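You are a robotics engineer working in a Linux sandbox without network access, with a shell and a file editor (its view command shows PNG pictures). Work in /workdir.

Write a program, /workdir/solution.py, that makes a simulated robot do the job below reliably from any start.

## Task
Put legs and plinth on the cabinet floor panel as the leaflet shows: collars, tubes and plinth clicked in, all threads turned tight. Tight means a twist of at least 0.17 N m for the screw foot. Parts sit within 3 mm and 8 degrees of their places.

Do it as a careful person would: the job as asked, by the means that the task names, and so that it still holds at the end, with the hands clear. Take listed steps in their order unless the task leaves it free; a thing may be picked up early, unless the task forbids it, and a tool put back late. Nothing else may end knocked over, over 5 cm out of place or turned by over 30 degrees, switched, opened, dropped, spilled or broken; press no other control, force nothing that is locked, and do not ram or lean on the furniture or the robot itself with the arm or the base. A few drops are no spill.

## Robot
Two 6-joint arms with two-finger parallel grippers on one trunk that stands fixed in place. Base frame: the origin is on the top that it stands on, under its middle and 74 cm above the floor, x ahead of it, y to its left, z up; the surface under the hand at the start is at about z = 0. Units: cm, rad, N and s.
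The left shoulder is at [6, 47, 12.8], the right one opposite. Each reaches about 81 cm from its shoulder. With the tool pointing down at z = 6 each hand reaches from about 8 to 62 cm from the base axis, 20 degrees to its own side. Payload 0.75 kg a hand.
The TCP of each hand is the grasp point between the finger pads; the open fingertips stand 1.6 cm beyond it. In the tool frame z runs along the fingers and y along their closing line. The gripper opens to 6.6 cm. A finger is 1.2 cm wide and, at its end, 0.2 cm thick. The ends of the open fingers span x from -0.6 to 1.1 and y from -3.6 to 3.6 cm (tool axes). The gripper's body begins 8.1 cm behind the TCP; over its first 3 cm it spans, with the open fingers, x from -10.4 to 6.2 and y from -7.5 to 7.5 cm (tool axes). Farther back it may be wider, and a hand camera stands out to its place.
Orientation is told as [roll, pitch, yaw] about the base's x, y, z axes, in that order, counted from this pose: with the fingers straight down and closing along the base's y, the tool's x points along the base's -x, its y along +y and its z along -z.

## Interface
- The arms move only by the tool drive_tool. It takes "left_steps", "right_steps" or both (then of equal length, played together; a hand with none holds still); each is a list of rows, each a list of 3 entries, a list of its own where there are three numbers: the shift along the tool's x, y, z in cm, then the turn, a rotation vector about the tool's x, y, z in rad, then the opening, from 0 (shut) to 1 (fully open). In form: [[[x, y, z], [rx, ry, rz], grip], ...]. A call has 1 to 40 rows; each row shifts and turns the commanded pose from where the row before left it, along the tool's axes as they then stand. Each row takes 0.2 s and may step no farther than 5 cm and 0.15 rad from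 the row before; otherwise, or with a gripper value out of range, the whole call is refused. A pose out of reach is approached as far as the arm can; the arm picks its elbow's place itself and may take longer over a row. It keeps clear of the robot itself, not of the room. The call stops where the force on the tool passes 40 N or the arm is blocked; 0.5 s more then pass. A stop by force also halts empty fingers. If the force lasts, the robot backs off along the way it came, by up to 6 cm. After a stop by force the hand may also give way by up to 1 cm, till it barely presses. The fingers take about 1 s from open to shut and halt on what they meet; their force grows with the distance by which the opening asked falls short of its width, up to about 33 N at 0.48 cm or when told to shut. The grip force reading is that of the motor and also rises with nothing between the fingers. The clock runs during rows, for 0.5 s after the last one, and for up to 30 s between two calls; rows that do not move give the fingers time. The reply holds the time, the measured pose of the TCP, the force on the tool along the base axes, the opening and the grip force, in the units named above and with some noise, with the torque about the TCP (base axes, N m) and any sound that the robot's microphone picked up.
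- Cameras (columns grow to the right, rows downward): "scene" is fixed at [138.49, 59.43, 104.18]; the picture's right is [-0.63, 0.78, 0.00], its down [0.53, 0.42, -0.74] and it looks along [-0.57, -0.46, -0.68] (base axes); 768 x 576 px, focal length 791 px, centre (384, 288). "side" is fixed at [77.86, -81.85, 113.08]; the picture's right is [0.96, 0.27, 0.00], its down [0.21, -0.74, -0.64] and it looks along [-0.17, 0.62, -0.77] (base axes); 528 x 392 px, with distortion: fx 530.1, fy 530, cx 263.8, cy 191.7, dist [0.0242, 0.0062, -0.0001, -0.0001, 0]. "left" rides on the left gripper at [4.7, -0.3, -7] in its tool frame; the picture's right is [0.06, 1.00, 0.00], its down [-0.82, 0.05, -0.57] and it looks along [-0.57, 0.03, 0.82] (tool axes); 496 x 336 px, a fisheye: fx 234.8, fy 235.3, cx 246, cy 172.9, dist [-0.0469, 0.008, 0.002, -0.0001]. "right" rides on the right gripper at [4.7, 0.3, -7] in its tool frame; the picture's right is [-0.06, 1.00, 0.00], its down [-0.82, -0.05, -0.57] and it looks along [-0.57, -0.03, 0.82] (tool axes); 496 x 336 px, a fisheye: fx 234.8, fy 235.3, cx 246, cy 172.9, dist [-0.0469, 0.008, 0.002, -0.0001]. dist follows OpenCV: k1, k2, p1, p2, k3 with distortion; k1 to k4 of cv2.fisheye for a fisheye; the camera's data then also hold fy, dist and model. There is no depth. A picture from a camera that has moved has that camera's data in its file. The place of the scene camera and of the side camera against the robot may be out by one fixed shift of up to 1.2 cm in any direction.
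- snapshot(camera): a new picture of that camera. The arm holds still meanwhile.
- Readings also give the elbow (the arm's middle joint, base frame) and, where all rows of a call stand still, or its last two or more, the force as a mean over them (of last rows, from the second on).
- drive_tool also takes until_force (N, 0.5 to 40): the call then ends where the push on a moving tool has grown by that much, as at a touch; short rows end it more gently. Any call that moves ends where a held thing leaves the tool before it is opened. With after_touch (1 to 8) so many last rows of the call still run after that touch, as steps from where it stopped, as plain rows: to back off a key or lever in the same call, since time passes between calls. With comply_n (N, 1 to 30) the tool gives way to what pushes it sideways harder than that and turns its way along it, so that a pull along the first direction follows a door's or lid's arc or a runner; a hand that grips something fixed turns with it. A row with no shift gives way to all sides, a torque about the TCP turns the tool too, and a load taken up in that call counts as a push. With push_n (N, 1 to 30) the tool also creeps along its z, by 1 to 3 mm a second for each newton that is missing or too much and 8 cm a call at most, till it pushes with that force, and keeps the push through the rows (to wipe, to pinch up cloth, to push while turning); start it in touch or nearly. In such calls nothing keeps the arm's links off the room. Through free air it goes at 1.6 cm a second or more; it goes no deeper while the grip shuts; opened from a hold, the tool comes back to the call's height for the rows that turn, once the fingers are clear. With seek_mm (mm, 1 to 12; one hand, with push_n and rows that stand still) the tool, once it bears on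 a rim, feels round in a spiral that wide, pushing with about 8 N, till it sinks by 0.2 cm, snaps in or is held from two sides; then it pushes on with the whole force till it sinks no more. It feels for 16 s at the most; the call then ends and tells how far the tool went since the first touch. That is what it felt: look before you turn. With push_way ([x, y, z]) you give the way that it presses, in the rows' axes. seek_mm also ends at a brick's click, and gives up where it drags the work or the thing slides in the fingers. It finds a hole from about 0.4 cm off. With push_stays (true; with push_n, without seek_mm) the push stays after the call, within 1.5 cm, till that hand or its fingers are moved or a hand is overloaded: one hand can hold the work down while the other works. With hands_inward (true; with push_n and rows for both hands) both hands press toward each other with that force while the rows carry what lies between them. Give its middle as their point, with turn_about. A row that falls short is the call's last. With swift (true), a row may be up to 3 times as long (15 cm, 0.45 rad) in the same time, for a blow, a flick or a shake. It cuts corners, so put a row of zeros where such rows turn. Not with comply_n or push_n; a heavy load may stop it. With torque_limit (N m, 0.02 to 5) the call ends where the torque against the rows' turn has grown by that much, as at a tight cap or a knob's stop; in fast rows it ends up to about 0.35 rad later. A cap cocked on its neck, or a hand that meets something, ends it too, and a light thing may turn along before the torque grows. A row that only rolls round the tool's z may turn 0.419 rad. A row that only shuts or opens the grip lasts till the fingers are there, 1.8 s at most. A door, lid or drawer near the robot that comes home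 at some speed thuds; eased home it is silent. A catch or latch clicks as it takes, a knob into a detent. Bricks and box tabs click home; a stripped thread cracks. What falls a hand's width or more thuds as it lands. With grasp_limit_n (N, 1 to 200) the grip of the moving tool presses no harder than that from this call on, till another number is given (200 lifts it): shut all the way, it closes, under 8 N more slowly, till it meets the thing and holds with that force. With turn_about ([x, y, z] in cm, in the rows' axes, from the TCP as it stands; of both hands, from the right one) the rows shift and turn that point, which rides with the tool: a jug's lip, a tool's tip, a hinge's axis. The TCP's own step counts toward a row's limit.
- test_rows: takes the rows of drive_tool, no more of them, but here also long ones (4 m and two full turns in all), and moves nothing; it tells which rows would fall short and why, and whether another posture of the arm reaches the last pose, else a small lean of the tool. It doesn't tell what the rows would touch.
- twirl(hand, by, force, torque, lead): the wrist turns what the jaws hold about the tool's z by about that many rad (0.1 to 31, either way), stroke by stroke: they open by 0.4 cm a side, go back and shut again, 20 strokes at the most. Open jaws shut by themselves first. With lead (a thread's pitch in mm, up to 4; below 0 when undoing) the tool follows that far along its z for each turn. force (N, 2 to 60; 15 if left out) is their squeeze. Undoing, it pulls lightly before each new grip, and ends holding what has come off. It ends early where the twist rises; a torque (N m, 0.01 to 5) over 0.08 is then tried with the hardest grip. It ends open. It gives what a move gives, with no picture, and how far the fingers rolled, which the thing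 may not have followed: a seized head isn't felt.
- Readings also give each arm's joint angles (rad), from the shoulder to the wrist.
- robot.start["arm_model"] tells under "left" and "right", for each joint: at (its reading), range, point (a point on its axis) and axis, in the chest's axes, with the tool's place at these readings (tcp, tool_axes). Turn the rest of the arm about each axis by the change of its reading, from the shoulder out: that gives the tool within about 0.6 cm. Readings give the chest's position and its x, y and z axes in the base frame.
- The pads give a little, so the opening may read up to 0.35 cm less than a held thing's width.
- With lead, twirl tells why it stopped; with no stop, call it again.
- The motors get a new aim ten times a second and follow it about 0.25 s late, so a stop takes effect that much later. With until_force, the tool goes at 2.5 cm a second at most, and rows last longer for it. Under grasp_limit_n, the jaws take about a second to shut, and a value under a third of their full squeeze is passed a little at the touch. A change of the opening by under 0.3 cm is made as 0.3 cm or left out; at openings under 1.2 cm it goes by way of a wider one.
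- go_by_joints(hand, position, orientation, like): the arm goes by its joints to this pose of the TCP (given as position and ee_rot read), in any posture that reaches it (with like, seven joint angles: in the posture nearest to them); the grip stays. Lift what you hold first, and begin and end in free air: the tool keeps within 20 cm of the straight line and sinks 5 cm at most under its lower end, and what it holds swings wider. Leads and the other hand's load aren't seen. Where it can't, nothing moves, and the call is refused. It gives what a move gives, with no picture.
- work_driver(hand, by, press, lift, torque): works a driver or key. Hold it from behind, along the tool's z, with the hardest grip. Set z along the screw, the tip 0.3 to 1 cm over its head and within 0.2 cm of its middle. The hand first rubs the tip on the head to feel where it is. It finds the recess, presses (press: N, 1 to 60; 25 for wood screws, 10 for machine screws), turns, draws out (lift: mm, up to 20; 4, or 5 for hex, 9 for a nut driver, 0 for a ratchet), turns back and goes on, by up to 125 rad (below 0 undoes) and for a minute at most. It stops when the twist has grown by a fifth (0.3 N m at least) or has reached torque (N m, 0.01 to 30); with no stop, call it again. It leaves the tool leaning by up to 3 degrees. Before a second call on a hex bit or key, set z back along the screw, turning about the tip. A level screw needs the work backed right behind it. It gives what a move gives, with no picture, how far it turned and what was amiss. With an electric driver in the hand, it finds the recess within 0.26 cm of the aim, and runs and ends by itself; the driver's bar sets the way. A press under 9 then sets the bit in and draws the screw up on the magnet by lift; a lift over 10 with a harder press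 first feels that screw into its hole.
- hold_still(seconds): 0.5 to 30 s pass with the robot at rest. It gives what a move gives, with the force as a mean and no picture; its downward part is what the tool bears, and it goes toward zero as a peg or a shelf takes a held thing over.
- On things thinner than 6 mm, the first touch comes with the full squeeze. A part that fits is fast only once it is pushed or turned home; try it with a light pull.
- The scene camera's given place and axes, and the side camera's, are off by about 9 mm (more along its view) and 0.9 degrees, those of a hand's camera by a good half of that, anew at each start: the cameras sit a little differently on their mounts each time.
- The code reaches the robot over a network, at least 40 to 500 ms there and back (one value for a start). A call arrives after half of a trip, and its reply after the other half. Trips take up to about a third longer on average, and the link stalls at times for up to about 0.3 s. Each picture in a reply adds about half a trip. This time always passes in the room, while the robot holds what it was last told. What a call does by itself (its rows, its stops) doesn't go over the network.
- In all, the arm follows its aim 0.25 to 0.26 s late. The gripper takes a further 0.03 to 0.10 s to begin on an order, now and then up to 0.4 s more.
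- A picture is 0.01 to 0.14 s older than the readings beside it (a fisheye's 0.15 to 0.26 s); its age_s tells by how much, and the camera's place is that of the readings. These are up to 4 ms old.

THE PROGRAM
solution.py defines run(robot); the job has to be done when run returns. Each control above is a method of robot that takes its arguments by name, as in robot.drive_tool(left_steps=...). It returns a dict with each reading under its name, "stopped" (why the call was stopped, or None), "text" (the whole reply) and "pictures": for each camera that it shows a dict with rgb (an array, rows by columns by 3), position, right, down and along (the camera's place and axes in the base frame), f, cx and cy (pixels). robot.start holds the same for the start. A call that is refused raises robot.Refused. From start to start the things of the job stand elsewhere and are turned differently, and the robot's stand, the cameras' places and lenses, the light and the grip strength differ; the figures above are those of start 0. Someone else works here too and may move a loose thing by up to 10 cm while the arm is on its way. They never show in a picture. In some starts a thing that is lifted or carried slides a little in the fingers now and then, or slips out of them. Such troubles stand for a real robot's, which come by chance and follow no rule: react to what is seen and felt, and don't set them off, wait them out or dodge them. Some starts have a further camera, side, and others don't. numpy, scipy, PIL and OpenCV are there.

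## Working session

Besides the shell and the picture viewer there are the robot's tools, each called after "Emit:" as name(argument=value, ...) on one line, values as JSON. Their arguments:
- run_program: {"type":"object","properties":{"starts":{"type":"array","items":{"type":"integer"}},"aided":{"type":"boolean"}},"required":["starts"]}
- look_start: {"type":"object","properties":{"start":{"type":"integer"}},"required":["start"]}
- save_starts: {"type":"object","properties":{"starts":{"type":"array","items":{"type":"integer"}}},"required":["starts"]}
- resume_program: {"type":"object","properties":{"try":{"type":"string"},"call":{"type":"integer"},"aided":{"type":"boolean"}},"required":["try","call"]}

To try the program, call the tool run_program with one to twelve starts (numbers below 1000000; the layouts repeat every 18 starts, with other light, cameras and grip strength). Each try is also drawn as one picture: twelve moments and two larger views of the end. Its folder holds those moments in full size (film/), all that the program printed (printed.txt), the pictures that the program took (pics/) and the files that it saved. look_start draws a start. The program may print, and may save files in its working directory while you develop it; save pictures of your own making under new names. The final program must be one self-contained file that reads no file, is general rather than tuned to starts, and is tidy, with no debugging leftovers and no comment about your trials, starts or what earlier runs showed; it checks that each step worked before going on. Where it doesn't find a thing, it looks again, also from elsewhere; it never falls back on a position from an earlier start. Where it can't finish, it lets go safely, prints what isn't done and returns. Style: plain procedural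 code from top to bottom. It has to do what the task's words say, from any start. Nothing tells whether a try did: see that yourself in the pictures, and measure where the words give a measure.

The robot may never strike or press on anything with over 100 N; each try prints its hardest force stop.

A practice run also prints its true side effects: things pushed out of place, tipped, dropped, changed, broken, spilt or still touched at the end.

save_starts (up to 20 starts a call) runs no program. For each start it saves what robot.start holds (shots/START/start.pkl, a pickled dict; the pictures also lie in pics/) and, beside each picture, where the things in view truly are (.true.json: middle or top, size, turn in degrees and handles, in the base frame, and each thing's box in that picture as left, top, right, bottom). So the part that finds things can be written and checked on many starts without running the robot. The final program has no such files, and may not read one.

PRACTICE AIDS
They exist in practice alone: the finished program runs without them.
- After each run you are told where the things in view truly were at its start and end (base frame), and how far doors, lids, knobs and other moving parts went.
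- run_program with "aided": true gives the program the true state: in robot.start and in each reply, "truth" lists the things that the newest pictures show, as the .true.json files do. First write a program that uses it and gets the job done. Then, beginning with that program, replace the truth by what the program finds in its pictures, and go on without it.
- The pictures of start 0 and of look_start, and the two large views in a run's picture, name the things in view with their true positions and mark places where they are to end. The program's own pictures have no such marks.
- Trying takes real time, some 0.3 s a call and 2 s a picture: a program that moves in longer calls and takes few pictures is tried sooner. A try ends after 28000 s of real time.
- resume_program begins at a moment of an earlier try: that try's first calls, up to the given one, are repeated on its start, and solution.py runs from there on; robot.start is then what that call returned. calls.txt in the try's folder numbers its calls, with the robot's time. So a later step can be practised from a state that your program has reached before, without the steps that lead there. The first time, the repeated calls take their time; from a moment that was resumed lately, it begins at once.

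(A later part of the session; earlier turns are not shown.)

Emit:
run_program(starts=[3601,3603,3604,3608,3614,3615,3600,3602,3605,3606,3607,3609])

```text
start 3601: the program ran to its end; ended at 2109 s after 908 calls; force stops 0; side effects: none; picture: runs/035_start3601/film.png
truly, at the start (base frame, cm): plinth clip middle [63.5, 31.7, 1.7], turned 90.0 degrees; plinth clip middle [63.5, 40.7, 1.7], turned 90.0 degrees; leg collar middle [66.7, -20.5, 2.6], turned 90.0 degrees; leg tube middle [66.7, -29.5, 5.0], turned 90.0 degrees; screw foot middle [52.5, 31.7, 3.0], turned 90.0 degrees; leg collar middle [58.9, -29.5, 2.6], turned 90.0 degrees; leg tube middle [58.9, -20.5, 5.0], turned 90.0 degrees; screw foot middle [43.8, 31.7, 3.0], turned 90.0 degrees; leg collar middle [51.1, -20.5, 2.6], turned 90.0 degrees; leg tube middle [51.1, -29.5, 5.0], turned 90.0 degrees; screw foot middle [52.5, 40.7, 3.0], turned 90.0 degrees; leg collar middle [43.3, -29.5, 2.6], turned 90.0 degrees; leg tube middle [43.3, -20.5, 5.0], turned 90.0 degrees; screw foot middle [43.8, 40.7, 3.0], turned 90.0 degrees; plinth middle [42.9, 5.5, 5.5], turned 90.0 degrees; leg leaflet middle [22.1, 3.2, 13.3], turned 86.0 degrees
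truly, at the end (base frame, cm): plinth clip middle [53.6, -8.4, 5.9], turned 87.0 degrees; plinth clip middle [54.4, 18.6, 5.9], turned 87.0 degrees; leg collar middle [55.4, 18.6, 3.4], turned 149.0 degrees; leg tube middle [64.9, 18.3, 7.2], turned 164.0 degrees; screw foot middle [55.4, 18.6, 10.6], turned 38.0 degrees; leg collar middle [64.1, -8.7, 3.4], turned 127.0 degrees; leg tube middle [64.1, -8.7, 7.2], turned 107.0 degrees; screw foot middle [64.9, 18.3, 10.6], turned 125.0 degrees; leg collar middle [54.6, -8.4, 3.4], turned 95.0 degrees; leg tube middle [54.6, -8.4, 7.2], turned 94.0 degrees; screw foot middle [54.6, -8.4, 10.6], turned -17.0 degrees; leg collar middle [64.9, 18.3, 3.4], turned 117.0 degrees; leg tube middle [55.4, 18.6, 7.2], turned 158.0 degrees; screw foot middle [64.1, -8.7, 10.6], turned 73.0 degrees; plinth middle [50.4, 5.2, 7.3], turned 88.0 degrees; grey kit board middle [55.1, 5.5, 1.6], turned 90.0 degrees
The collar 4 has clicked in.
The collar 3 has clicked in.
The collar 2 has clicked in.
The collar 1 has clicked in.
The tube 4 has clicked in.
The tube 2 has clicked in.
The tube 3 has clicked in.
The tube 1 has clicked in.
The clip 1 is on its tube.
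The clip 3 is on its tube.
The foot 2 is down and tight, at a twist of 0.33 N m or more.
The foot 1 is down and tight, at a twist of 0.25 N m or more.
The foot 4 is down and tight, at a twist of 0.27 N m or more.
The foot 3 is down and tight, at a twist of 0.44 N m or more.
The plinth has clicked in.
Legs and plinth are fitted.

start 3603: the program ran to its end; ended at 2235 s after 933 calls; force stops 0; side effects: none; picture: runs/035_start3603/film.png
truly, at the start (base frame, cm): plinth clip middle [63.5, 31.7, 1.7], turned 90.0 degrees; plinth clip middle [63.5, 40.7, 1.7], turned 90.0 degrees; leg collar middle [66.7, -20.5, 2.6], turned 90.0 degrees; leg tube middle [66.7, -29.5, 5.0], turned 90.0 degrees; screw foot middle [52.5, 31.7, 3.0], turned 90.0 degrees; leg collar middle [58.9, -29.5, 2.6], turned 90.0 degrees; leg tube middle [58.9, -20.5, 5.0], turned 90.0 degrees; screw foot middle [43.8, 31.7, 3.0], turned 90.0 degrees; leg collar middle [51.1, -20.5, 2.6], turned 90.0 degrees; leg tube middle [51.1, -29.5, 5.0], turned 90.0 degrees; screw foot middle [52.5, 40.7, 3.0], turned 90.0 degrees; leg collar middle [43.3, -29.5, 2.6], turned 90.0 degrees; leg tube middle [43.3, -20.5, 5.0], turned 90.0 degrees; screw foot middle [43.8, 40.7, 3.0], turned 90.0 degrees; plinth middle [42.9, 5.5, 5.5], turned 90.0 degrees; leg leaflet middle [20.8, 3.4, 13.3], turned 79.0 degrees
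truly, at the end (base frame, cm): plinth clip middle [54.1, -8.0, 5.9], turned 88.0 degrees; plinth clip middle [54.6, 19.0, 5.9], turned 90.0 degrees; leg collar middle [55.6, 19.0, 3.4], turned 156.0 degrees; leg tube middle [65.1, 18.8, 7.2], turned 164.0 degrees; screw foot middle [55.6, 19.0, 10.6], turned 73.0 degrees; leg collar middle [64.6, -8.2, 3.4], turned 126.0 degrees; leg tube middle [64.6, -8.2, 7.2], turned 74.0 degrees; screw foot middle [65.1, 18.8, 10.6], turned 69.0 degrees; leg collar middle [55.1, -8.0, 3.4], turned 96.0 degrees; leg tube middle [55.1, -8.0, 7.2], turned 104.0 degrees; screw foot middle [55.1, -8.0, 10.6], turned 4.0 degrees; leg collar middle [65.1, 18.8, 3.4], turned 164.0 degrees; leg tube middle [55.6, 19.0, 7.2], turned 119.0 degrees; screw foot middle [64.6, -8.2, 10.6], turned 111.0 degrees; plinth middle [50.7, 5.6, 7.3], turned 89.0 degrees; grey kit board middle [55.1, 5.5, 1.6], turned 90.0 degrees
Setback: the right hand has no proper hold of a collar.
The collar 4 has clicked in.
The collar 3 has clicked in.
The collar 2 has clicked in.
The collar 1 has clicked in.
The tube 4 has clicked in.
The tube 2 has clicked in.
The tube 3 has clicked in.
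The tube 1 has clicked in.
The clip 1 is on its tube.
The clip 3 is on its tube.
The foot 2 is down and tight, at a twist of 0.26 N m or more.
The foot 1 is down and tight, at a twist of 0.35 N m or more.
The foot 4 is down and tight, at a twist of 0.36 N m or more.
The foot 3 is down and tight, at a twist of 0.31 N m or more.
The plinth has clicked in.
Legs and plinth are fitted.

start 3604: the program ran to its end; ended at 2081 s after 945 calls; force stops 0; side effects: none; picture: runs/035_start3604/film.png
truly, at the start (base frame, cm): plinth clip middle [63.5, 31.7, 1.7], turned 90.0 degrees; plinth clip middle [63.5, 40.7, 1.7], turned 90.0 degrees; leg collar middle [66.7, -20.5, 2.6], turned 90.0 degrees; leg tube middle [66.7, -29.5, 5.0], turned 90.0 degrees; screw foot middle [52.5, 31.7, 3.0], turned 90.0 degrees; leg collar middle [58.9, -29.5, 2.6], turned 90.0 degrees; leg tube middle [58.9, -20.5, 5.0], turned 90.0 degrees; screw foot middle [43.8, 31.7, 3.0], turned 90.0 degrees; leg collar middle [51.1, -20.5, 2.6], turned 90.0 degrees; leg tube middle [51.1, -29.5, 5.0], turned 90.0 degrees; screw foot middle [52.5, 40.7, 3.0], turned 90.0 degrees; leg collar middle [43.3, -29.5, 2.6], turned 90.0 degrees; leg tube middle [43.3, -20.5, 5.0], turned 90.0 degrees; screw foot middle [43.8, 40.7, 3.0], turned 90.0 degrees; plinth middle [42.9, 5.5, 5.5], turned 90.0 degrees; leg leaflet middle [18.5, 4.0, 13.3], turned 98.0 degrees
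truly, at the end (base frame, cm): plinth clip middle [54.3, 19.2, 5.9], turned 88.0 degrees; plinth clip middle [54.1, -7.8, 5.9], turned 88.0 degrees; leg collar middle [55.4, 19.2, 3.4], turned 156.0 degrees; leg tube middle [64.9, 19.1, 7.2], turned 165.0 degrees; screw foot middle [64.9, 19.1, 10.6], turned 70.0 degrees; leg collar middle [64.5, -7.9, 3.4], turned 126.0 degrees; leg tube middle [64.5, -7.9, 7.2], turned 134.0 degrees; screw foot middle [55.4, 19.2, 10.6], turned 96.0 degrees; leg collar middle [55.0, -7.8, 3.4], turned 96.0 degrees; leg tube middle [55.0, -7.8, 7.2], turned 104.0 degrees; screw foot middle [55.0, -7.8, 10.6], turned 106.0 degrees; leg collar middle [64.9, 19.1, 3.4], turned 113.0 degrees; leg tube middle [55.4, 19.2, 7.2], turned 157.0 degrees; screw foot middle [64.5, -7.9, 10.6], turned 82.0 degrees; plinth middle [50.6, 5.8, 7.3], turned 90.0 degrees; grey kit board middle [55.1, 5.5, 1.6], turned 90.0 degrees
The collar 4 has clicked in.
The collar 3 has clicked in.
The collar 2 has clicked in.
The collar 1 has clicked in.
The tube 4 has clicked in.
The tube 2 has clicked in.
The tube 3 has clicked in.
The tube 1 has clicked in.
The clip 1 is on its tube.
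The clip 3 is on its tube.
The foot 2 is down and tight, at a twist of 0.25 N m or more.
The foot 1 is down and tight, at a twist of 0.42 N m or more.
The foot 4 is down and tight, at a twist of 0.34 N m or more.
The foot 3 is down and tight, at a twist of 0.43 N m or more.
The plinth has clicked in.
Legs and plinth are fitted.

start 3608: the program ran to its end; ended at 2168 s after 922 calls; force stops 0; side effects: none; picture: runs/035_start3608/film.png
truly, at the start (base frame, cm): plinth clip middle [63.5, 31.7, 1.7], turned 90.0 degrees; plinth clip middle [63.5, 40.7, 1.7], turned 90.0 degrees; leg collar middle [66.7, -20.5, 2.6], turned 90.0 degrees; leg tube middle [66.7, -29.5, 5.0], turned 90.0 degrees; screw foot middle [52.5, 31.7, 3.0], turned 90.0 degrees; leg collar middle [58.9, -29.5, 2.6], turned 90.0 degrees; leg tube middle [58.9, -20.5, 5.0], turned 90.0 degrees; screw foot middle [43.8, 31.7, 3.0], turned 90.0 degrees; leg collar middle [51.1, -20.5, 2.6], turned 90.0 degrees; leg tube middle [51.1, -29.5, 5.0], turned 90.0 degrees; screw foot middle [52.5, 40.7, 3.0], turned 90.0 degrees; leg collar middle [43.3, -29.5, 2.6], turned 90.0 degrees; leg tube middle [43.3, -20.5, 5.0], turned 90.0 degrees; screw foot middle [43.8, 40.7, 3.0], turned 90.0 degrees; plinth middle [42.9, 5.5, 5.5], turned 90.0 degrees; leg leaflet middle [21.0, 6.8, 13.3], turned 97.0 degrees
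truly, at the end (base frame, cm): plinth clip middle [54.7, 18.9, 5.9], turned 88.0 degrees; plinth clip middle [54.6, -8.1, 5.9], turned 89.0 degrees; leg collar middle [55.7, 18.9, 3.4], turned 164.0 degrees; leg tube middle [65.2, 18.8, 7.2], turned 165.0 degrees; screw foot middle [55.7, 18.9, 10.6], turned 5.0 degrees; leg collar middle [65.2, -8.2, 3.4], turned 128.0 degrees; leg tube middle [65.2, -8.2, 7.2], turned 120.0 degrees; screw foot middle [65.2, 18.8, 10.6], turned 81.0 degrees; leg collar middle [55.7, -8.1, 3.4], turned 97.0 degrees; leg tube middle [55.7, -8.1, 7.2], turned 104.0 degrees; screw foot middle [55.7, -8.1, 10.6], turned 77.0 degrees; leg collar middle [65.2, 18.8, 3.4], turned 128.0 degrees; leg tube middle [55.7, 18.9, 7.2], turned 96.0 degrees; screw foot middle [65.2, -8.2, 10.6], turned 112.0 degrees; plinth middle [51.1, 5.4, 7.3], turned 90.0 degrees; leg leaflet middle [21.0, 6.8, 13.3], turned 97.0 degrees
The collar 4 has clicked in.
The collar 3 has clicked in.
The collar 2 has clicked in.
The collar 1 has clicked in.
The tube 4 has clicked in.
The tube 2 has clicked in.
The tube 3 has clicked in.
The tube 1 has clicked in.
Setback: the right hand's picture does not match the kit.
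The clip 1 is on its tube.
The clip 3 is on its tube.
The foot 2 is down and tight, at a twist of 0.33 N m or more.
The foot 1 is down and tight, at a twist of 0.27 N m or more.
The foot 4 is down and tight, at a twist of 0.26 N m or more.
The foot 3 is down and tight, at a twist of 0.28 N m or more.
The plinth has clicked in.
Legs and plinth are fitted.

start 3614: the program ran to its end; ended at 2271 s after 898 calls; force stops 1, the hardest at 40 N; side effects: none; picture: runs/035_start3614/film.png
truly, at the start (base frame, cm): plinth clip middle [63.5, 31.7, 1.7], turned 90.0 degrees; plinth clip middle [63.5, 40.7, 1.7], turned 90.0 degrees; leg collar middle [66.7, -20.5, 2.6], turned 90.0 degrees; leg tube middle [66.7, -29.5, 5.0], turned 90.0 degrees; screw foot middle [52.5, 31.7, 3.0], turned 90.0 degrees; leg collar middle [58.9, -29.5, 2.6], turned 90.0 degrees; leg tube middle [58.9, -20.5, 5.0], turned 90.0 degrees; screw foot middle [43.8, 31.7, 3.0], turned 90.0 degrees; leg collar middle [51.1, -20.5, 2.6], turned 90.0 degrees; leg tube middle [51.1, -29.5, 5.0], turned 90.0 degrees; screw foot middle [52.5, 40.7, 3.0], turned 90.0 degrees; leg collar middle [43.3, -29.5, 2.6], turned 90.0 degrees; leg tube middle [43.3, -20.5, 5.0], turned 90.0 degrees; screw foot middle [43.8, 40.7, 3.0], turned 90.0 degrees; plinth middle [42.9, 5.5, 5.5], turned 90.0 degrees; leg leaflet middle [20.9, 8.6, 13.3], turned 88.0 degrees
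truly, at the end (base frame, cm): plinth clip middle [53.7, -8.4, 5.9], turned 90.0 degrees; plinth clip middle [54.7, 18.6, 5.9], turned 90.0 degrees; leg collar middle [55.8, 18.5, 3.4], turned 140.0 degrees; leg tube middle [65.3, 18.1, 7.2], turned 164.0 degrees; screw foot middle [55.8, 18.5, 10.6], turned 10.0 degrees; leg collar middle [64.2, -8.9, 3.4], turned 125.0 degrees; leg tube middle [64.2, -8.9, 7.2], turned 87.0 degrees; screw foot middle [65.3, 18.1, 10.6], turned 67.0 degrees; leg collar middle [54.7, -8.5, 3.4], turned 95.0 degrees; leg tube middle [54.7, -8.5, 7.2], turned 102.0 degrees; screw foot middle [54.7, -8.5, 10.6], turned 9.0 degrees; leg collar middle [65.3, 18.1, 3.4], turned 110.0 degrees; leg tube middle [55.8, 18.5, 7.2], turned 147.0 degrees; screw foot middle [64.2, -8.9, 10.6], turned 87.0 degrees; plinth middle [50.6, 5.2, 7.3], turned 88.0 degrees; leg leaflet middle [20.9, 8.6, 13.3], turned 88.0 degrees
The collar 4 has clicked in.
The collar 3 has clicked in.
The collar 2 has clicked in.
The collar 1 has clicked in.
The tube 4 has clicked in.
The tube 2 has clicked in.
The tube 3 has clicked in.
The tube 1 has clicked in.
The clip 1 is on its tube.
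Setback: a clip is not where it was seen.
The clip 3 is on its tube.
The foot 2 is down and tight, at a twist of 0.28 N m or more.
The foot 1 is down and tight, at a twist of 0.29 N m or more.
The foot 4 is down and tight, at a twist of 0.48 N m or more.
The foot 3 is down and tight, at a twist of 0.31 N m or more.
The plinth has clicked in.
Legs and plinth are fitted.

start 3615: the program ran to its end; ended at 2513 s after 1105 calls; force stops 0; side effects: none; picture: runs/035_start3615/film.png
truly, at the start (base frame, cm): plinth clip middle [63.5, 31.7, 1.7], turned 90.0 degrees; plinth clip middle [63.5, 40.7, 1.7], turned 90.0 degrees; leg collar middle [66.7, -20.5, 2.6], turned 90.0 degrees; leg tube middle [66.7, -29.5, 5.0], turned 90.0 degrees; screw foot middle [52.5, 31.7, 3.0], turned 90.0 degrees; leg collar middle [58.9, -29.5, 2.6], turned 90.0 degrees; leg tube middle [58.9, -20.5, 5.0], turned 90.0 degrees; screw foot middle [43.8, 31.7, 3.0], turned 90.0 degrees; leg collar middle [51.1, -20.5, 2.6], turned 90.0 degrees; leg tube middle [51.1, -29.5, 5.0], turned 90.0 degrees; screw foot middle [52.5, 40.7, 3.0], turned 90.0 degrees; leg collar middle [43.3, -29.5, 2.6], turned 90.0 degrees; leg tube middle [43.3, -20.5, 5.0], turned 90.0 degrees; screw foot middle [43.8, 40.7, 3.0], turned 90.0 degrees; plinth middle [42.9, 5.5, 5.5], turned 90.0 degrees; leg leaflet middle [20.5, 8.5, 13.3], turned 82.0 degrees
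truly, at the end (base frame, cm): plinth clip middle [53.7, -8.8, 5.9], turned 88.0 degrees; plinth clip middle [54.7, 18.2, 5.9], turned 86.0 degrees; leg collar middle [55.7, 18.2, 3.4], turned 146.0 degrees; leg tube middle [65.2, 17.8, 7.2], turned 162.0 degrees; screw foot middle [55.7, 18.2, 10.6], turned 71.0 degrees; leg collar middle [64.1, -9.2, 3.4], turned 129.0 degrees; leg tube middle [64.1, -9.2, 7.2], turned 87.0 degrees; screw foot middle [65.2, 17.8, 10.6], turned 76.0 degrees; leg collar middle [54.6, -8.8, 3.4], turned 94.0 degrees; leg tube middle [54.6, -8.8, 7.2], turned 102.0 degrees; screw foot middle [54.6, -8.8, 10.6], turned -9.0 degrees; leg collar middle [65.2, 17.8, 3.4], turned 115.0 degrees; leg tube middle [55.7, 18.2, 7.2], turned 158.0 degrees; screw foot middle [64.1, -9.2, 10.6], turned 87.0 degrees; plinth middle [50.6, 4.9, 7.3], turned 88.0 degrees; leg leaflet middle [20.5, 8.5, 13.3], turned 82.0 degrees
The collar 4 has clicked in.
The collar 3 has clicked in.
The collar 2 has clicked in.
The collar 1 has clicked in.
The tube 4 has clicked in.
The tube 2 has clicked in.
The tube 3 has clicked in.
The tube 1 has clicked in.
Setback: a clip does not go into its seat.
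The clip 1 is on its tube.
The clip 3 is on its tube.
The foot 2 is down and tight, at a twist of 0.32 N m or more.
The foot 1 is down and tight, at a twist of 0.50 N m or more.
The foot 4 is down and tight, at a twist of 0.36 N m or more.
The foot 3 is down and tight, at a twist of 0.28 N m or more.
The plinth has clicked in.
Legs and plinth are fitted.

start 3600: the program ran to its end; ended at 2488 s after 1098 calls; force stops 0; side effects: none; picture: runs/035_start3600/film.png
truly, at the start (base frame, cm): plinth clip middle [63.5, 31.7, 1.7], turned 90.0 degrees; plinth clip middle [63.5, 40.7, 1.7], turned 90.0 degrees; leg collar middle [66.7, -20.5, 2.6], turned 90.0 degrees; leg tube middle [66.7, -29.5, 5.0], turned 90.0 degrees; screw foot middle [52.5, 31.7, 3.0], turned 90.0 degrees; leg collar middle [58.9, -29.5, 2.6], turned 90.0 degrees; leg tube middle [58.9, -20.5, 5.0], turned 90.0 degrees; screw foot middle [43.8, 31.7, 3.0], turned 90.0 degrees; leg collar middle [51.1, -20.5, 2.6], turned 90.0 degrees; leg tube middle [51.1, -29.5, 5.0], turned 90.0 degrees; screw foot middle [52.5, 40.7, 3.0], turned 90.0 degrees; leg collar middle [43.3, -29.5, 2.6], turned 90.0 degrees; leg tube middle [43.3, -20.5, 5.0], turned 90.0 degrees; screw foot middle [43.8, 40.7, 3.0], turned 90.0 degrees; plinth middle [42.9, 5.5, 5.5], turned 90.0 degrees; leg leaflet middle [20.3, 3.0, 13.3], turned 78.0 degrees
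truly, at the end (base frame, cm): plinth clip middle [54.2, -8.4, 5.9], turned 90.0 degrees; plinth clip middle [54.7, 18.6, 5.9], turned 90.0 degrees; leg collar middle [55.8, 18.6, 3.4], turned 142.0 degrees; leg tube middle [65.3, 18.3, 7.2], turned 164.0 degrees; screw foot middle [55.8, 18.6, 10.6], turned 26.0 degrees; leg collar middle [55.1, -8.4, 3.4], turned 111.0 degrees; leg tube middle [55.8, 18.6, 7.2], turned 125.0 degrees; screw foot middle [65.3, 18.3, 10.6], turned 125.0 degrees; leg collar middle [64.6, -8.7, 3.4], turned 103.0 degrees; leg tube middle [55.1, -8.4, 7.2], turned 103.0 degrees; screw foot middle [55.1, -8.4, 10.6], turned 103.0 degrees; leg collar middle [65.3, 18.3, 3.4], turned 111.0 degrees; leg tube middle [64.6, -8.7, 7.2], turned 118.0 degrees; screw foot middle [64.6, -8.7, 10.6], turned 80.0 degrees; plinth middle [50.9, 5.2, 7.3], turned 89.0 degrees; grey kit board middle [55.1, 5.5, 1.6], turned 90.0 degrees
The collar 4 has clicked in.
Setback: a foot is not where it was seen.
Setback: a foot is not where it was seen.
The collar 3 has clicked in.
The collar 2 has clicked in.
Setback: a part is not to be found.
The collar 1 has clicked in.
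The tube 4 has clicked in.
The tube 2 has clicked in.
The tube 3 has clicked in.
The tube 1 has clicked in.
The clip 1 is on its tube.
The clip 3 is on its tube.
The foot 2 is down and tight, at a twist of 0.38 N m or more.
The foot 1 is down and tight, at a twist of 0.35 N m or more.
The foot 4 is down and tight, at a twist of 0.25 N m or more.
The foot 3 is down and tight, at a twist of 0.29 N m or more.
The plinth has clicked in.
Legs and plinth are fitted.

start 3602: the program ran to its end; ended at 2282 s after 947 calls; force stops 0; side effects: none; picture: runs/035_start3602/film.png
truly, at the start (base frame, cm): plinth clip middle [63.5, 31.7, 1.7], turned 90.0 degrees; plinth clip middle [63.5, 40.7, 1.7], turned 90.0 degrees; leg collar middle [66.7, -20.5, 2.6], turned 90.0 degrees; leg tube middle [66.7, -29.5, 5.0], turned 90.0 degrees; screw foot middle [52.5, 31.7, 3.0], turned 90.0 degrees; leg collar middle [58.9, -29.5, 2.6], turned 90.0 degrees; leg tube middle [58.9, -20.5, 5.0], turned 90.0 degrees; screw foot middle [43.8, 31.7, 3.0], turned 90.0 degrees; leg collar middle [51.1, -20.5, 2.6], turned 90.0 degrees; leg tube middle [51.1, -29.5, 5.0], turned 90.0 degrees; screw foot middle [52.5, 40.7, 3.0], turned 90.0 degrees; leg collar middle [43.3, -29.5, 2.6], turned 90.0 degrees; leg tube middle [43.3, -20.5, 5.0], turned 90.0 degrees; screw foot middle [43.8, 40.7, 3.0], turned 90.0 degrees; plinth middle [42.9, 5.5, 5.5], turned 90.0 degrees; leg leaflet middle [17.2, 2.1, 13.3], turned 88.0 degrees
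truly, at the end (base frame, cm): plinth clip middle [53.6, -8.7, 5.9], turned 87.0 degrees; plinth clip middle [54.9, 18.3, 5.9], turned 88.0 degrees; leg collar middle [56.0, 18.2, 3.4], turned 147.0 degrees; leg tube middle [65.5, 17.7, 7.2], turned 162.0 degrees; screw foot middle [63.9, -9.3, 10.6], turned 25.0 degrees; leg collar middle [63.9, -9.3, 3.4], turned 126.0 degrees; leg tube middle [63.9, -9.3, 7.2], turned 79.0 degrees; screw foot middle [56.0, 18.2, 10.6], turned 95.0 degrees; leg collar middle [54.5, -8.7, 3.4], turned 95.0 degrees; leg tube middle [54.5, -8.7, 7.2], turned 103.0 degrees; screw foot middle [65.5, 17.7, 10.6], turned 95.0 degrees; leg collar middle [65.5, 17.7, 3.4], turned 126.0 degrees; leg tube middle [56.0, 18.2, 7.2], turned 104.0 degrees; screw foot middle [54.5, -8.7, 10.6], turned 113.0 degrees; plinth middle [50.6, 5.0, 7.3], turned 87.0 degrees; grey kit board middle [55.1, 5.5, 1.6], turned 90.0 degrees
The collar 4 has clicked in.
The collar 3 has clicked in.
The collar 2 has clicked in.
The collar 1 has clicked in.
The tube 4 has clicked in.
The tube 2 has clicked in.
The tube 3 has clicked in.
The tube 1 has clicked in.
Setback: a clip is not where it was seen.
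The clip 1 is on its tube.
The clip 3 is on its tube.
The foot 2 is down and tight, at a twist of 0.24 N m or more.
The foot 1 is down and tight, at a twist of 0.35 N m or more.
The foot 4 is down and tight, at a twist of 0.33 N m or more.
The foot 3 is down and tight, at a twist of 0.23 N m or more.
The plinth has clicked in.
Legs and plinth are fitted.

start 3605: the program ran to its end; ended at 2384 s after 1084 calls; force stops 1, the hardest at 40 N; side effects: none; picture: runs/035_start3605/film.png
truly, at the start (base frame, cm): plinth clip middle [63.5, 31.7, 1.7], turned 90.0 degrees; plinth clip middle [63.5, 40.7, 1.7], turned 90.0 degrees; leg collar middle [66.7, -20.5, 2.6], turned 90.0 degrees; leg tube middle [66.7, -29.5, 5.0], turned 90.0 degrees; screw foot middle [52.5, 31.7, 3.0], turned 90.0 degrees; leg collar middle [58.9, -29.5, 2.6], turned 90.0 degrees; leg tube middle [58.9, -20.5, 5.0], turned 90.0 degrees; screw foot middle [43.8, 31.7, 3.0], turned 90.0 degrees; leg collar middle [51.1, -20.5, 2.6], turned 90.0 degrees; leg tube middle [51.1, -29.5, 5.0], turned 90.0 degrees; screw foot middle [52.5, 40.7, 3.0], turned 90.0 degrees; leg collar middle [43.3, -29.5, 2.6], turned 90.0 degrees; leg tube middle [43.3, -20.5, 5.0], turned 90.0 degrees; screw foot middle [43.8, 40.7, 3.0], turned 90.0 degrees; plinth middle [42.9, 5.5, 5.5], turned 90.0 degrees; leg leaflet middle [17.6, 2.4, 13.3], turned 88.0 degrees
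truly, at the end (base frame, cm): plinth clip middle [54.1, -7.9, 5.9], turned 89.0 degrees; plinth clip middle [53.8, 19.0, 5.9], turned 90.0 degrees; leg collar middle [54.8, 19.1, 3.4], turned 173.0 degrees; leg tube middle [64.3, 19.1, 7.2], turned 169.0 degrees; screw foot middle [54.8, 19.1, 10.6], turned 18.0 degrees; leg collar middle [64.5, -7.9, 3.4], turned 135.0 degrees; leg tube middle [64.5, -7.9, 7.2], turned 112.0 degrees; screw foot middle [64.3, 19.1, 10.6], turned 128.0 degrees; leg collar middle [55.0, -7.9, 3.4], turned 61.0 degrees; leg tube middle [55.0, -7.9, 7.2], turned 106.0 degrees; screw foot middle [55.0, -7.9, 10.6], turned 21.0 degrees; leg collar middle [64.3, 19.1, 3.4], turned 129.0 degrees; leg tube middle [54.8, 19.1, 7.2], turned 160.0 degrees; screw foot middle [64.5, -7.9, 10.6], turned 114.0 degrees; plinth middle [50.3, 5.5, 7.3], turned 91.0 degrees; grey kit board middle [55.1, 5.5, 1.6], turned 90.0 degrees
The collar 4 has clicked in.
The collar 3 has clicked in.
Setback: a collar does not go into its seat.
The collar 2 has clicked in.
Setback: a collar is not where it was seen.
The collar 1 has clicked in.
The tube 4 has clicked in.
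The tube 2 has clicked in.
The tube 3 has clicked in.
The tube 1 has clicked in.
The clip 1 is on its tube.
The clip 3 is on its tube.
The foot 2 is down and tight, at a twist of 0.28 N m or more.
The foot 1 is down and tight, at a twist of 0.44 N m or more.
The foot 4 is down and tight, at a twist of 0.43 N m or more.
The foot 3 is down and tight, at a twist of 0.48 N m or more.
The plinth has clicked in.
Legs and plinth are fitted.

start 3606: the program ran to its end; ended at 3009 s after 1323 calls; force stops 12, the hardest at 41 N; side effects: none; picture: runs/035_start3606/film.png
truly, at the start (base frame, cm): plinth clip middle [63.5, 31.7, 1.7], turned 90.0 degrees; plinth clip middle [63.5, 40.7, 1.7], turned 90.0 degrees; leg collar middle [66.7, -20.5, 2.6], turned 90.0 degrees; leg tube middle [66.7, -29.5, 5.0], turned 90.0 degrees; screw foot middle [52.5, 31.7, 3.0], turned 90.0 degrees; leg collar middle [58.9, -29.5, 2.6], turned 90.0 degrees; leg tube middle [58.9, -20.5, 5.0], turned 90.0 degrees; screw foot middle [43.8, 31.7, 3.0], turned 90.0 degrees; leg collar middle [51.1, -20.5, 2.6], turned 90.0 degrees; leg tube middle [51.1, -29.5, 5.0], turned 90.0 degrees; screw foot middle [52.5, 40.7, 3.0], turned 90.0 degrees; leg collar middle [43.3, -29.5, 2.6], turned 90.0 degrees; leg tube middle [43.3, -20.5, 5.0], turned 90.0 degrees; screw foot middle [43.8, 40.7, 3.0], turned 90.0 degrees; plinth middle [42.9, 5.5, 5.5], turned 90.0 degrees; leg leaflet middle [17.9, 5.1, 13.3], turned 88.0 degrees
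truly, at the end (base frame, cm): plinth clip middle [53.8, 18.9, 5.9], turned 89.0 degrees; plinth clip middle [53.8, -8.0, 5.9], turned 89.0 degrees; leg collar middle [54.7, 18.9, 3.4], turned 134.0 degrees; leg tube middle [64.2, 18.9, 7.2], turned 167.0 degrees; screw foot middle [64.2, -8.1, 10.6], turned 13.0 degrees; leg collar middle [64.2, -8.1, 3.4], turned 127.0 degrees; leg tube middle [64.2, -8.1, 7.2], turned 75.0 degrees; screw foot middle [54.7, 18.9, 10.6], turned 38.0 degrees; leg collar middle [54.7, -8.1, 3.4], turned 97.0 degrees; leg tube middle [54.7, -8.1, 7.2], turned 104.0 degrees; screw foot middle [64.2, 18.9, 10.6], turned 54.0 degrees; leg collar middle [64.2, 18.9, 3.4], turned 117.0 degrees; leg tube middle [54.7, 18.9, 7.2], turned 150.0 degrees; screw foot middle [54.7, -8.1, 10.6], turned 79.0 degrees; plinth middle [43.0, 5.6, 5.5], turned 90.0 degrees; grey kit board middle [55.1, 5.5, 1.6], turned 90.0 degrees
The collar 4 has clicked in.
The collar 3 has clicked in.
The collar 2 has clicked in.
The collar 1 has clicked in.
The tube 4 has clicked in.
The tube 2 has clicked in.
The tube 3 has clicked in.
The tube 1 has clicked in.
Setback: a clip is not where it was seen.
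The clip 1 is on its tube.
The clip 3 is on its tube.
The foot 2 is down and tight, at a twist of 0.25 N m or more.
The foot 1 is down and tight, at a twist of 0.27 N m or more.
The foot 4 is down and tight, at a twist of 0.39 N m or more.
The foot 3 is down and tight, at a twist of 0.43 N m or more.
Setback: a plinth does not go into its seat.
Setback: something lies where a plinth was to stand.
Setback: no hand can take a plinth to its place.
Setback: no hand can take a plinth to its place.
Setback: no hand can take a plinth to its place.
Setback: no hand can take a plinth to its place.
Not done: plinth.

start 3607: the program ran to its end; ended at 2108 s after 919 calls; force stops 1, the hardest at 40 N; side effects: none; picture: runs/035_start3607/film.png
truly, at the start (base frame, cm): plinth clip middle [63.5, 31.7, 1.7], turned 90.0 degrees; plinth clip middle [63.5, 40.7, 1.7], turned 90.0 degrees; leg collar middle [66.7, -20.5, 2.6], turned 90.0 degrees; leg tube middle [66.7, -29.5, 5.0], turned 90.0 degrees; screw foot middle [52.5, 31.7, 3.0], turned 90.0 degrees; leg collar middle [58.9, -29.5, 2.6], turned 90.0 degrees; leg tube middle [58.9, -20.5, 5.0], turned 90.0 degrees; screw foot middle [43.8, 31.7, 3.0], turned 90.0 degrees; leg collar middle [51.1, -20.5, 2.6], turned 90.0 degrees; leg tube middle [51.1, -29.5, 5.0], turned 90.0 degrees; screw foot middle [52.5, 40.7, 3.0], turned 90.0 degrees; leg collar middle [43.3, -29.5, 2.6], turned 90.0 degrees; leg tube middle [43.3, -20.5, 5.0], turned 90.0 degrees; screw foot middle [43.8, 40.7, 3.0], turned 90.0 degrees; plinth middle [42.9, 5.5, 5.5], turned 90.0 degrees; leg leaflet middle [20.1, 9.1, 13.3], turned 94.0 degrees
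truly, at the end (base frame, cm): plinth clip middle [54.7, 18.8, 5.9], turned 88.0 degrees; plinth clip middle [54.2, -8.2, 5.9], turned 88.0 degrees; leg collar middle [55.8, 18.8, 3.4], turned 170.0 degrees; leg tube middle [65.3, 18.5, 7.2], turned 165.0 degrees; screw foot middle [55.8, 18.8, 10.6], turned 74.0 degrees; leg collar middle [64.6, -8.5, 3.4], turned 127.0 degrees; leg tube middle [64.6, -8.5, 7.2], turned 89.0 degrees; screw foot middle [65.3, 18.5, 10.6], turned 125.0 degrees; leg collar middle [55.1, -8.2, 3.4], turned 96.0 degrees; leg tube middle [55.1, -8.2, 7.2], turned 103.0 degrees; screw foot middle [55.1, -8.2, 10.6], turned 2.0 degrees; leg collar middle [65.3, 18.5, 3.4], turned 111.0 degrees; leg tube middle [55.8, 18.8, 7.2], turned 156.0 degrees; screw foot middle [64.6, -8.5, 10.6], turned 81.0 degrees; plinth middle [50.9, 5.4, 7.3], turned 89.0 degrees; leg leaflet middle [20.1, 9.1, 13.3], turned 94.0 degrees
The collar 4 has clicked in.
The collar 3 has clicked in.
The collar 2 has clicked in.
The collar 1 has clicked in.
The tube 4 has clicked in.
The tube 2 has clicked in.
The tube 3 has clicked in.
The tube 1 has clicked in.
The clip 1 is on its tube.
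The clip 3 is on its tube.
The foot 2 is down and tight, at a twist of 0.26 N m or more.
The foot 1 is down and tight, at a twist of 0.38 N m or more.
The foot 4 is down and tight, at a twist of 0.24 N m or more.
The foot 3 is down and tight, at a twist of 0.30 N m or more.
The plinth has clicked in.
Legs and plinth are fitted.

start 3609: the program ran to its end; ended at 2463 s after 942 calls; force stops 0; side effects: none; picture: runs/035_start3609/film.png
truly, at the start (base frame, cm): plinth clip middle [63.5, 31.7, 1.7], turned 90.0 degrees; plinth clip middle [63.5, 40.7, 1.7], turned 90.0 degrees; leg collar middle [66.7, -20.5, 2.6], turned 90.0 degrees; leg tube middle [66.7, -29.5, 5.0], turned 90.0 degrees; screw foot middle [52.5, 31.7, 3.0], turned 90.0 degrees; leg collar middle [58.9, -29.5, 2.6], turned 90.0 degrees; leg tube middle [58.9, -20.5, 5.0], turned 90.0 degrees; screw foot middle [43.8, 31.7, 3.0], turned 90.0 degrees; leg collar middle [51.1, -20.5, 2.6], turned 90.0 degrees; leg tube middle [51.1, -29.5, 5.0], turned 90.0 degrees; screw foot middle [52.5, 40.7, 3.0], turned 90.0 degrees; leg collar middle [43.3, -29.5, 2.6], turned 90.0 degrees; leg tube middle [43.3, -20.5, 5.0], turned 90.0 degrees; screw foot middle [43.8, 40.7, 3.0], turned 90.0 degrees; plinth middle [42.9, 5.5, 5.5], turned 90.0 degrees; leg leaflet middle [18.9, 2.9, 13.3], turned 94.0 degrees
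truly, at the end (base frame, cm): plinth clip middle [53.1, -8.6, 5.9], turned 89.0 degrees; plinth clip middle [54.5, 18.3, 5.9], turned 88.0 degrees; leg collar middle [55.4, 18.3, 3.4], turned 162.0 degrees; leg tube middle [64.9, 17.8, 7.2], turned 163.0 degrees; screw foot middle [55.4, 18.3, 10.6], turned 41.0 degrees; leg collar middle [63.5, -9.2, 3.4], turned 126.0 degrees; leg tube middle [63.5, -9.2, 7.2], turned 117.0 degrees; screw foot middle [64.9, 17.8, 10.6], turned 85.0 degrees; leg collar middle [54.0, -8.7, 3.4], turned 94.0 degrees; leg tube middle [54.0, -8.7, 7.2], turned 102.0 degrees; screw foot middle [54.0, -8.7, 10.6], turned 68.0 degrees; leg collar middle [64.9, 17.8, 3.4], turned 124.0 degrees; leg tube middle [55.4, 18.3, 7.2], turned 102.0 degrees; screw foot middle [63.5, -9.2, 10.6], turned 78.0 degrees; plinth middle [50.1, 5.1, 7.3], turned 87.0 degrees; grey kit board middle [55.1, 5.5, 1.6], turned 90.0 degrees
The collar 4 has clicked in.
The collar 3 has clicked in.
The collar 2 has clicked in.
The collar 1 has clicked in.
The tube 4 has clicked in.
The tube 2 has clicked in.
The tube 3 has clicked in.
The tube 1 has clicked in.
The clip 1 is on its tube.
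The clip 3 is on its tube.
The foot 2 is down and tight, at a twist of 0.25 N m or more.
The foot 1 is down and tight, at a twist of 0.46 N m or more.
The foot 4 is down and tight, at a twist of 0.34 N m or more.
The foot 3 is down and tight, at a twist of 0.56 N m or more.
The plinth has clicked in.
Legs and plinth are fitted.
```

```bash
cd /workdir; cp solution.py dev/solution_035.py; ls runs/035_start3606 runs/035_start3606/film; ls runs/035_start3606/pics | wc -l; ls runs/035_start3606/pics | tail -5; wc runs/035_start3606/calls.txt; head -c 1500 runs/035_start3606/calls.txt; grep -n -i -E "stop|force" runs/035_start3606/calls.txt | cut -c1-200 | head -30
```

```text
runs/035_start3606:
calls.txt
film
film.png
pics
printed.txt
solution.py

runs/035_start3606/film:
00_0s.png
01_167s.png
02_409s.png
03_890s.png
04_1592s.png
05_2318s.png
06_2506s.png
07_2716s.png
08_2871s.png
09_2929s.png
10_2958s.png
11_3009s.png
616
992_scene.png
995_left.json
995_left.png
999_right.json
999_right.png
 1323  5292 30931 runs/035_start3606/calls.txt
1 0.2 s snapshot
2 3.6 s snapshot
3 4.6 s snapshot
4 6.0 s go_by_joints
5 10.0 s drive_tool
6 11.0 s go_by_joints
7 14.6 s drive_tool
8 14.8 s snapshot
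9 18.8 s drive_tool
10 19.0 s snapshot
11 21.5 s drive_tool
12 22.5 s go_by_joints
13 26.3 s drive_tool
14 26.5 s snapshot
15 30.7 s drive_tool
16 30.9 s snapshot
17 33.5 s drive_tool
18 33.7 s snapshot
19 51.0 s go_by_joints
20 56.2 s drive_tool
21 56.5 s snapshot
22 59.2 s drive_tool
23 59.5 s snapshot
24 62.1 s drive_tool
25 62.4 s snapshot
26 65.2 s drive_tool
27 67.0 s drive_tool
28 72.3 s drive_tool
29 72.5 s snapshot
30 74.7 s drive_tool
31 76.1 s drive_tool
32 77.3 s drive_tool
33 78.5 s drive_tool
34 80.5 s drive_tool
35 85.5 s drive_tool
36 86.5 s go_by_joints
37 90.3 s drive_tool
38 90.5 s snapshot
39 92.8 s drive_tool
40 93.1 s snapshot
41 95.3 s drive_tool
42 95.6 s snapshot
43 97.3 s drive_tool
44 99.1 s drive_tool
45 101.2 s drive_tool
46 103.8 s drive_tool
47 104.0 s snapshot
48 106.0 s drive_tool
49 107.2 s drive_tool
50 108.3 s drive_tool
51 109.5 s drive_tool
52 110.7 s drive_tool
53 111.8 s drive_tool
54 113.8 s drive_tool
55 115.2 s drive_tool
56 116.5 s drive_tool
57 117.9 s drive_tool
58 119.2 s drive_tool
59 121.2 s drive_tool
60 121.4 s snapshot
61 123.1 s drive_tool
62 124.3 s drive_tool
63 126.4 s drive_tool
64 127.8 s drive_tool
65 129.2 s drive_tool
66 130.5 s drive_tool
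67 131.7 s drive_tool
68 133.7 s drive_tool
69 133.9 s snapshot
70 135.7 s drive_tool
71 137.4 s drive_tool
72 138.8 s drive_tool
```

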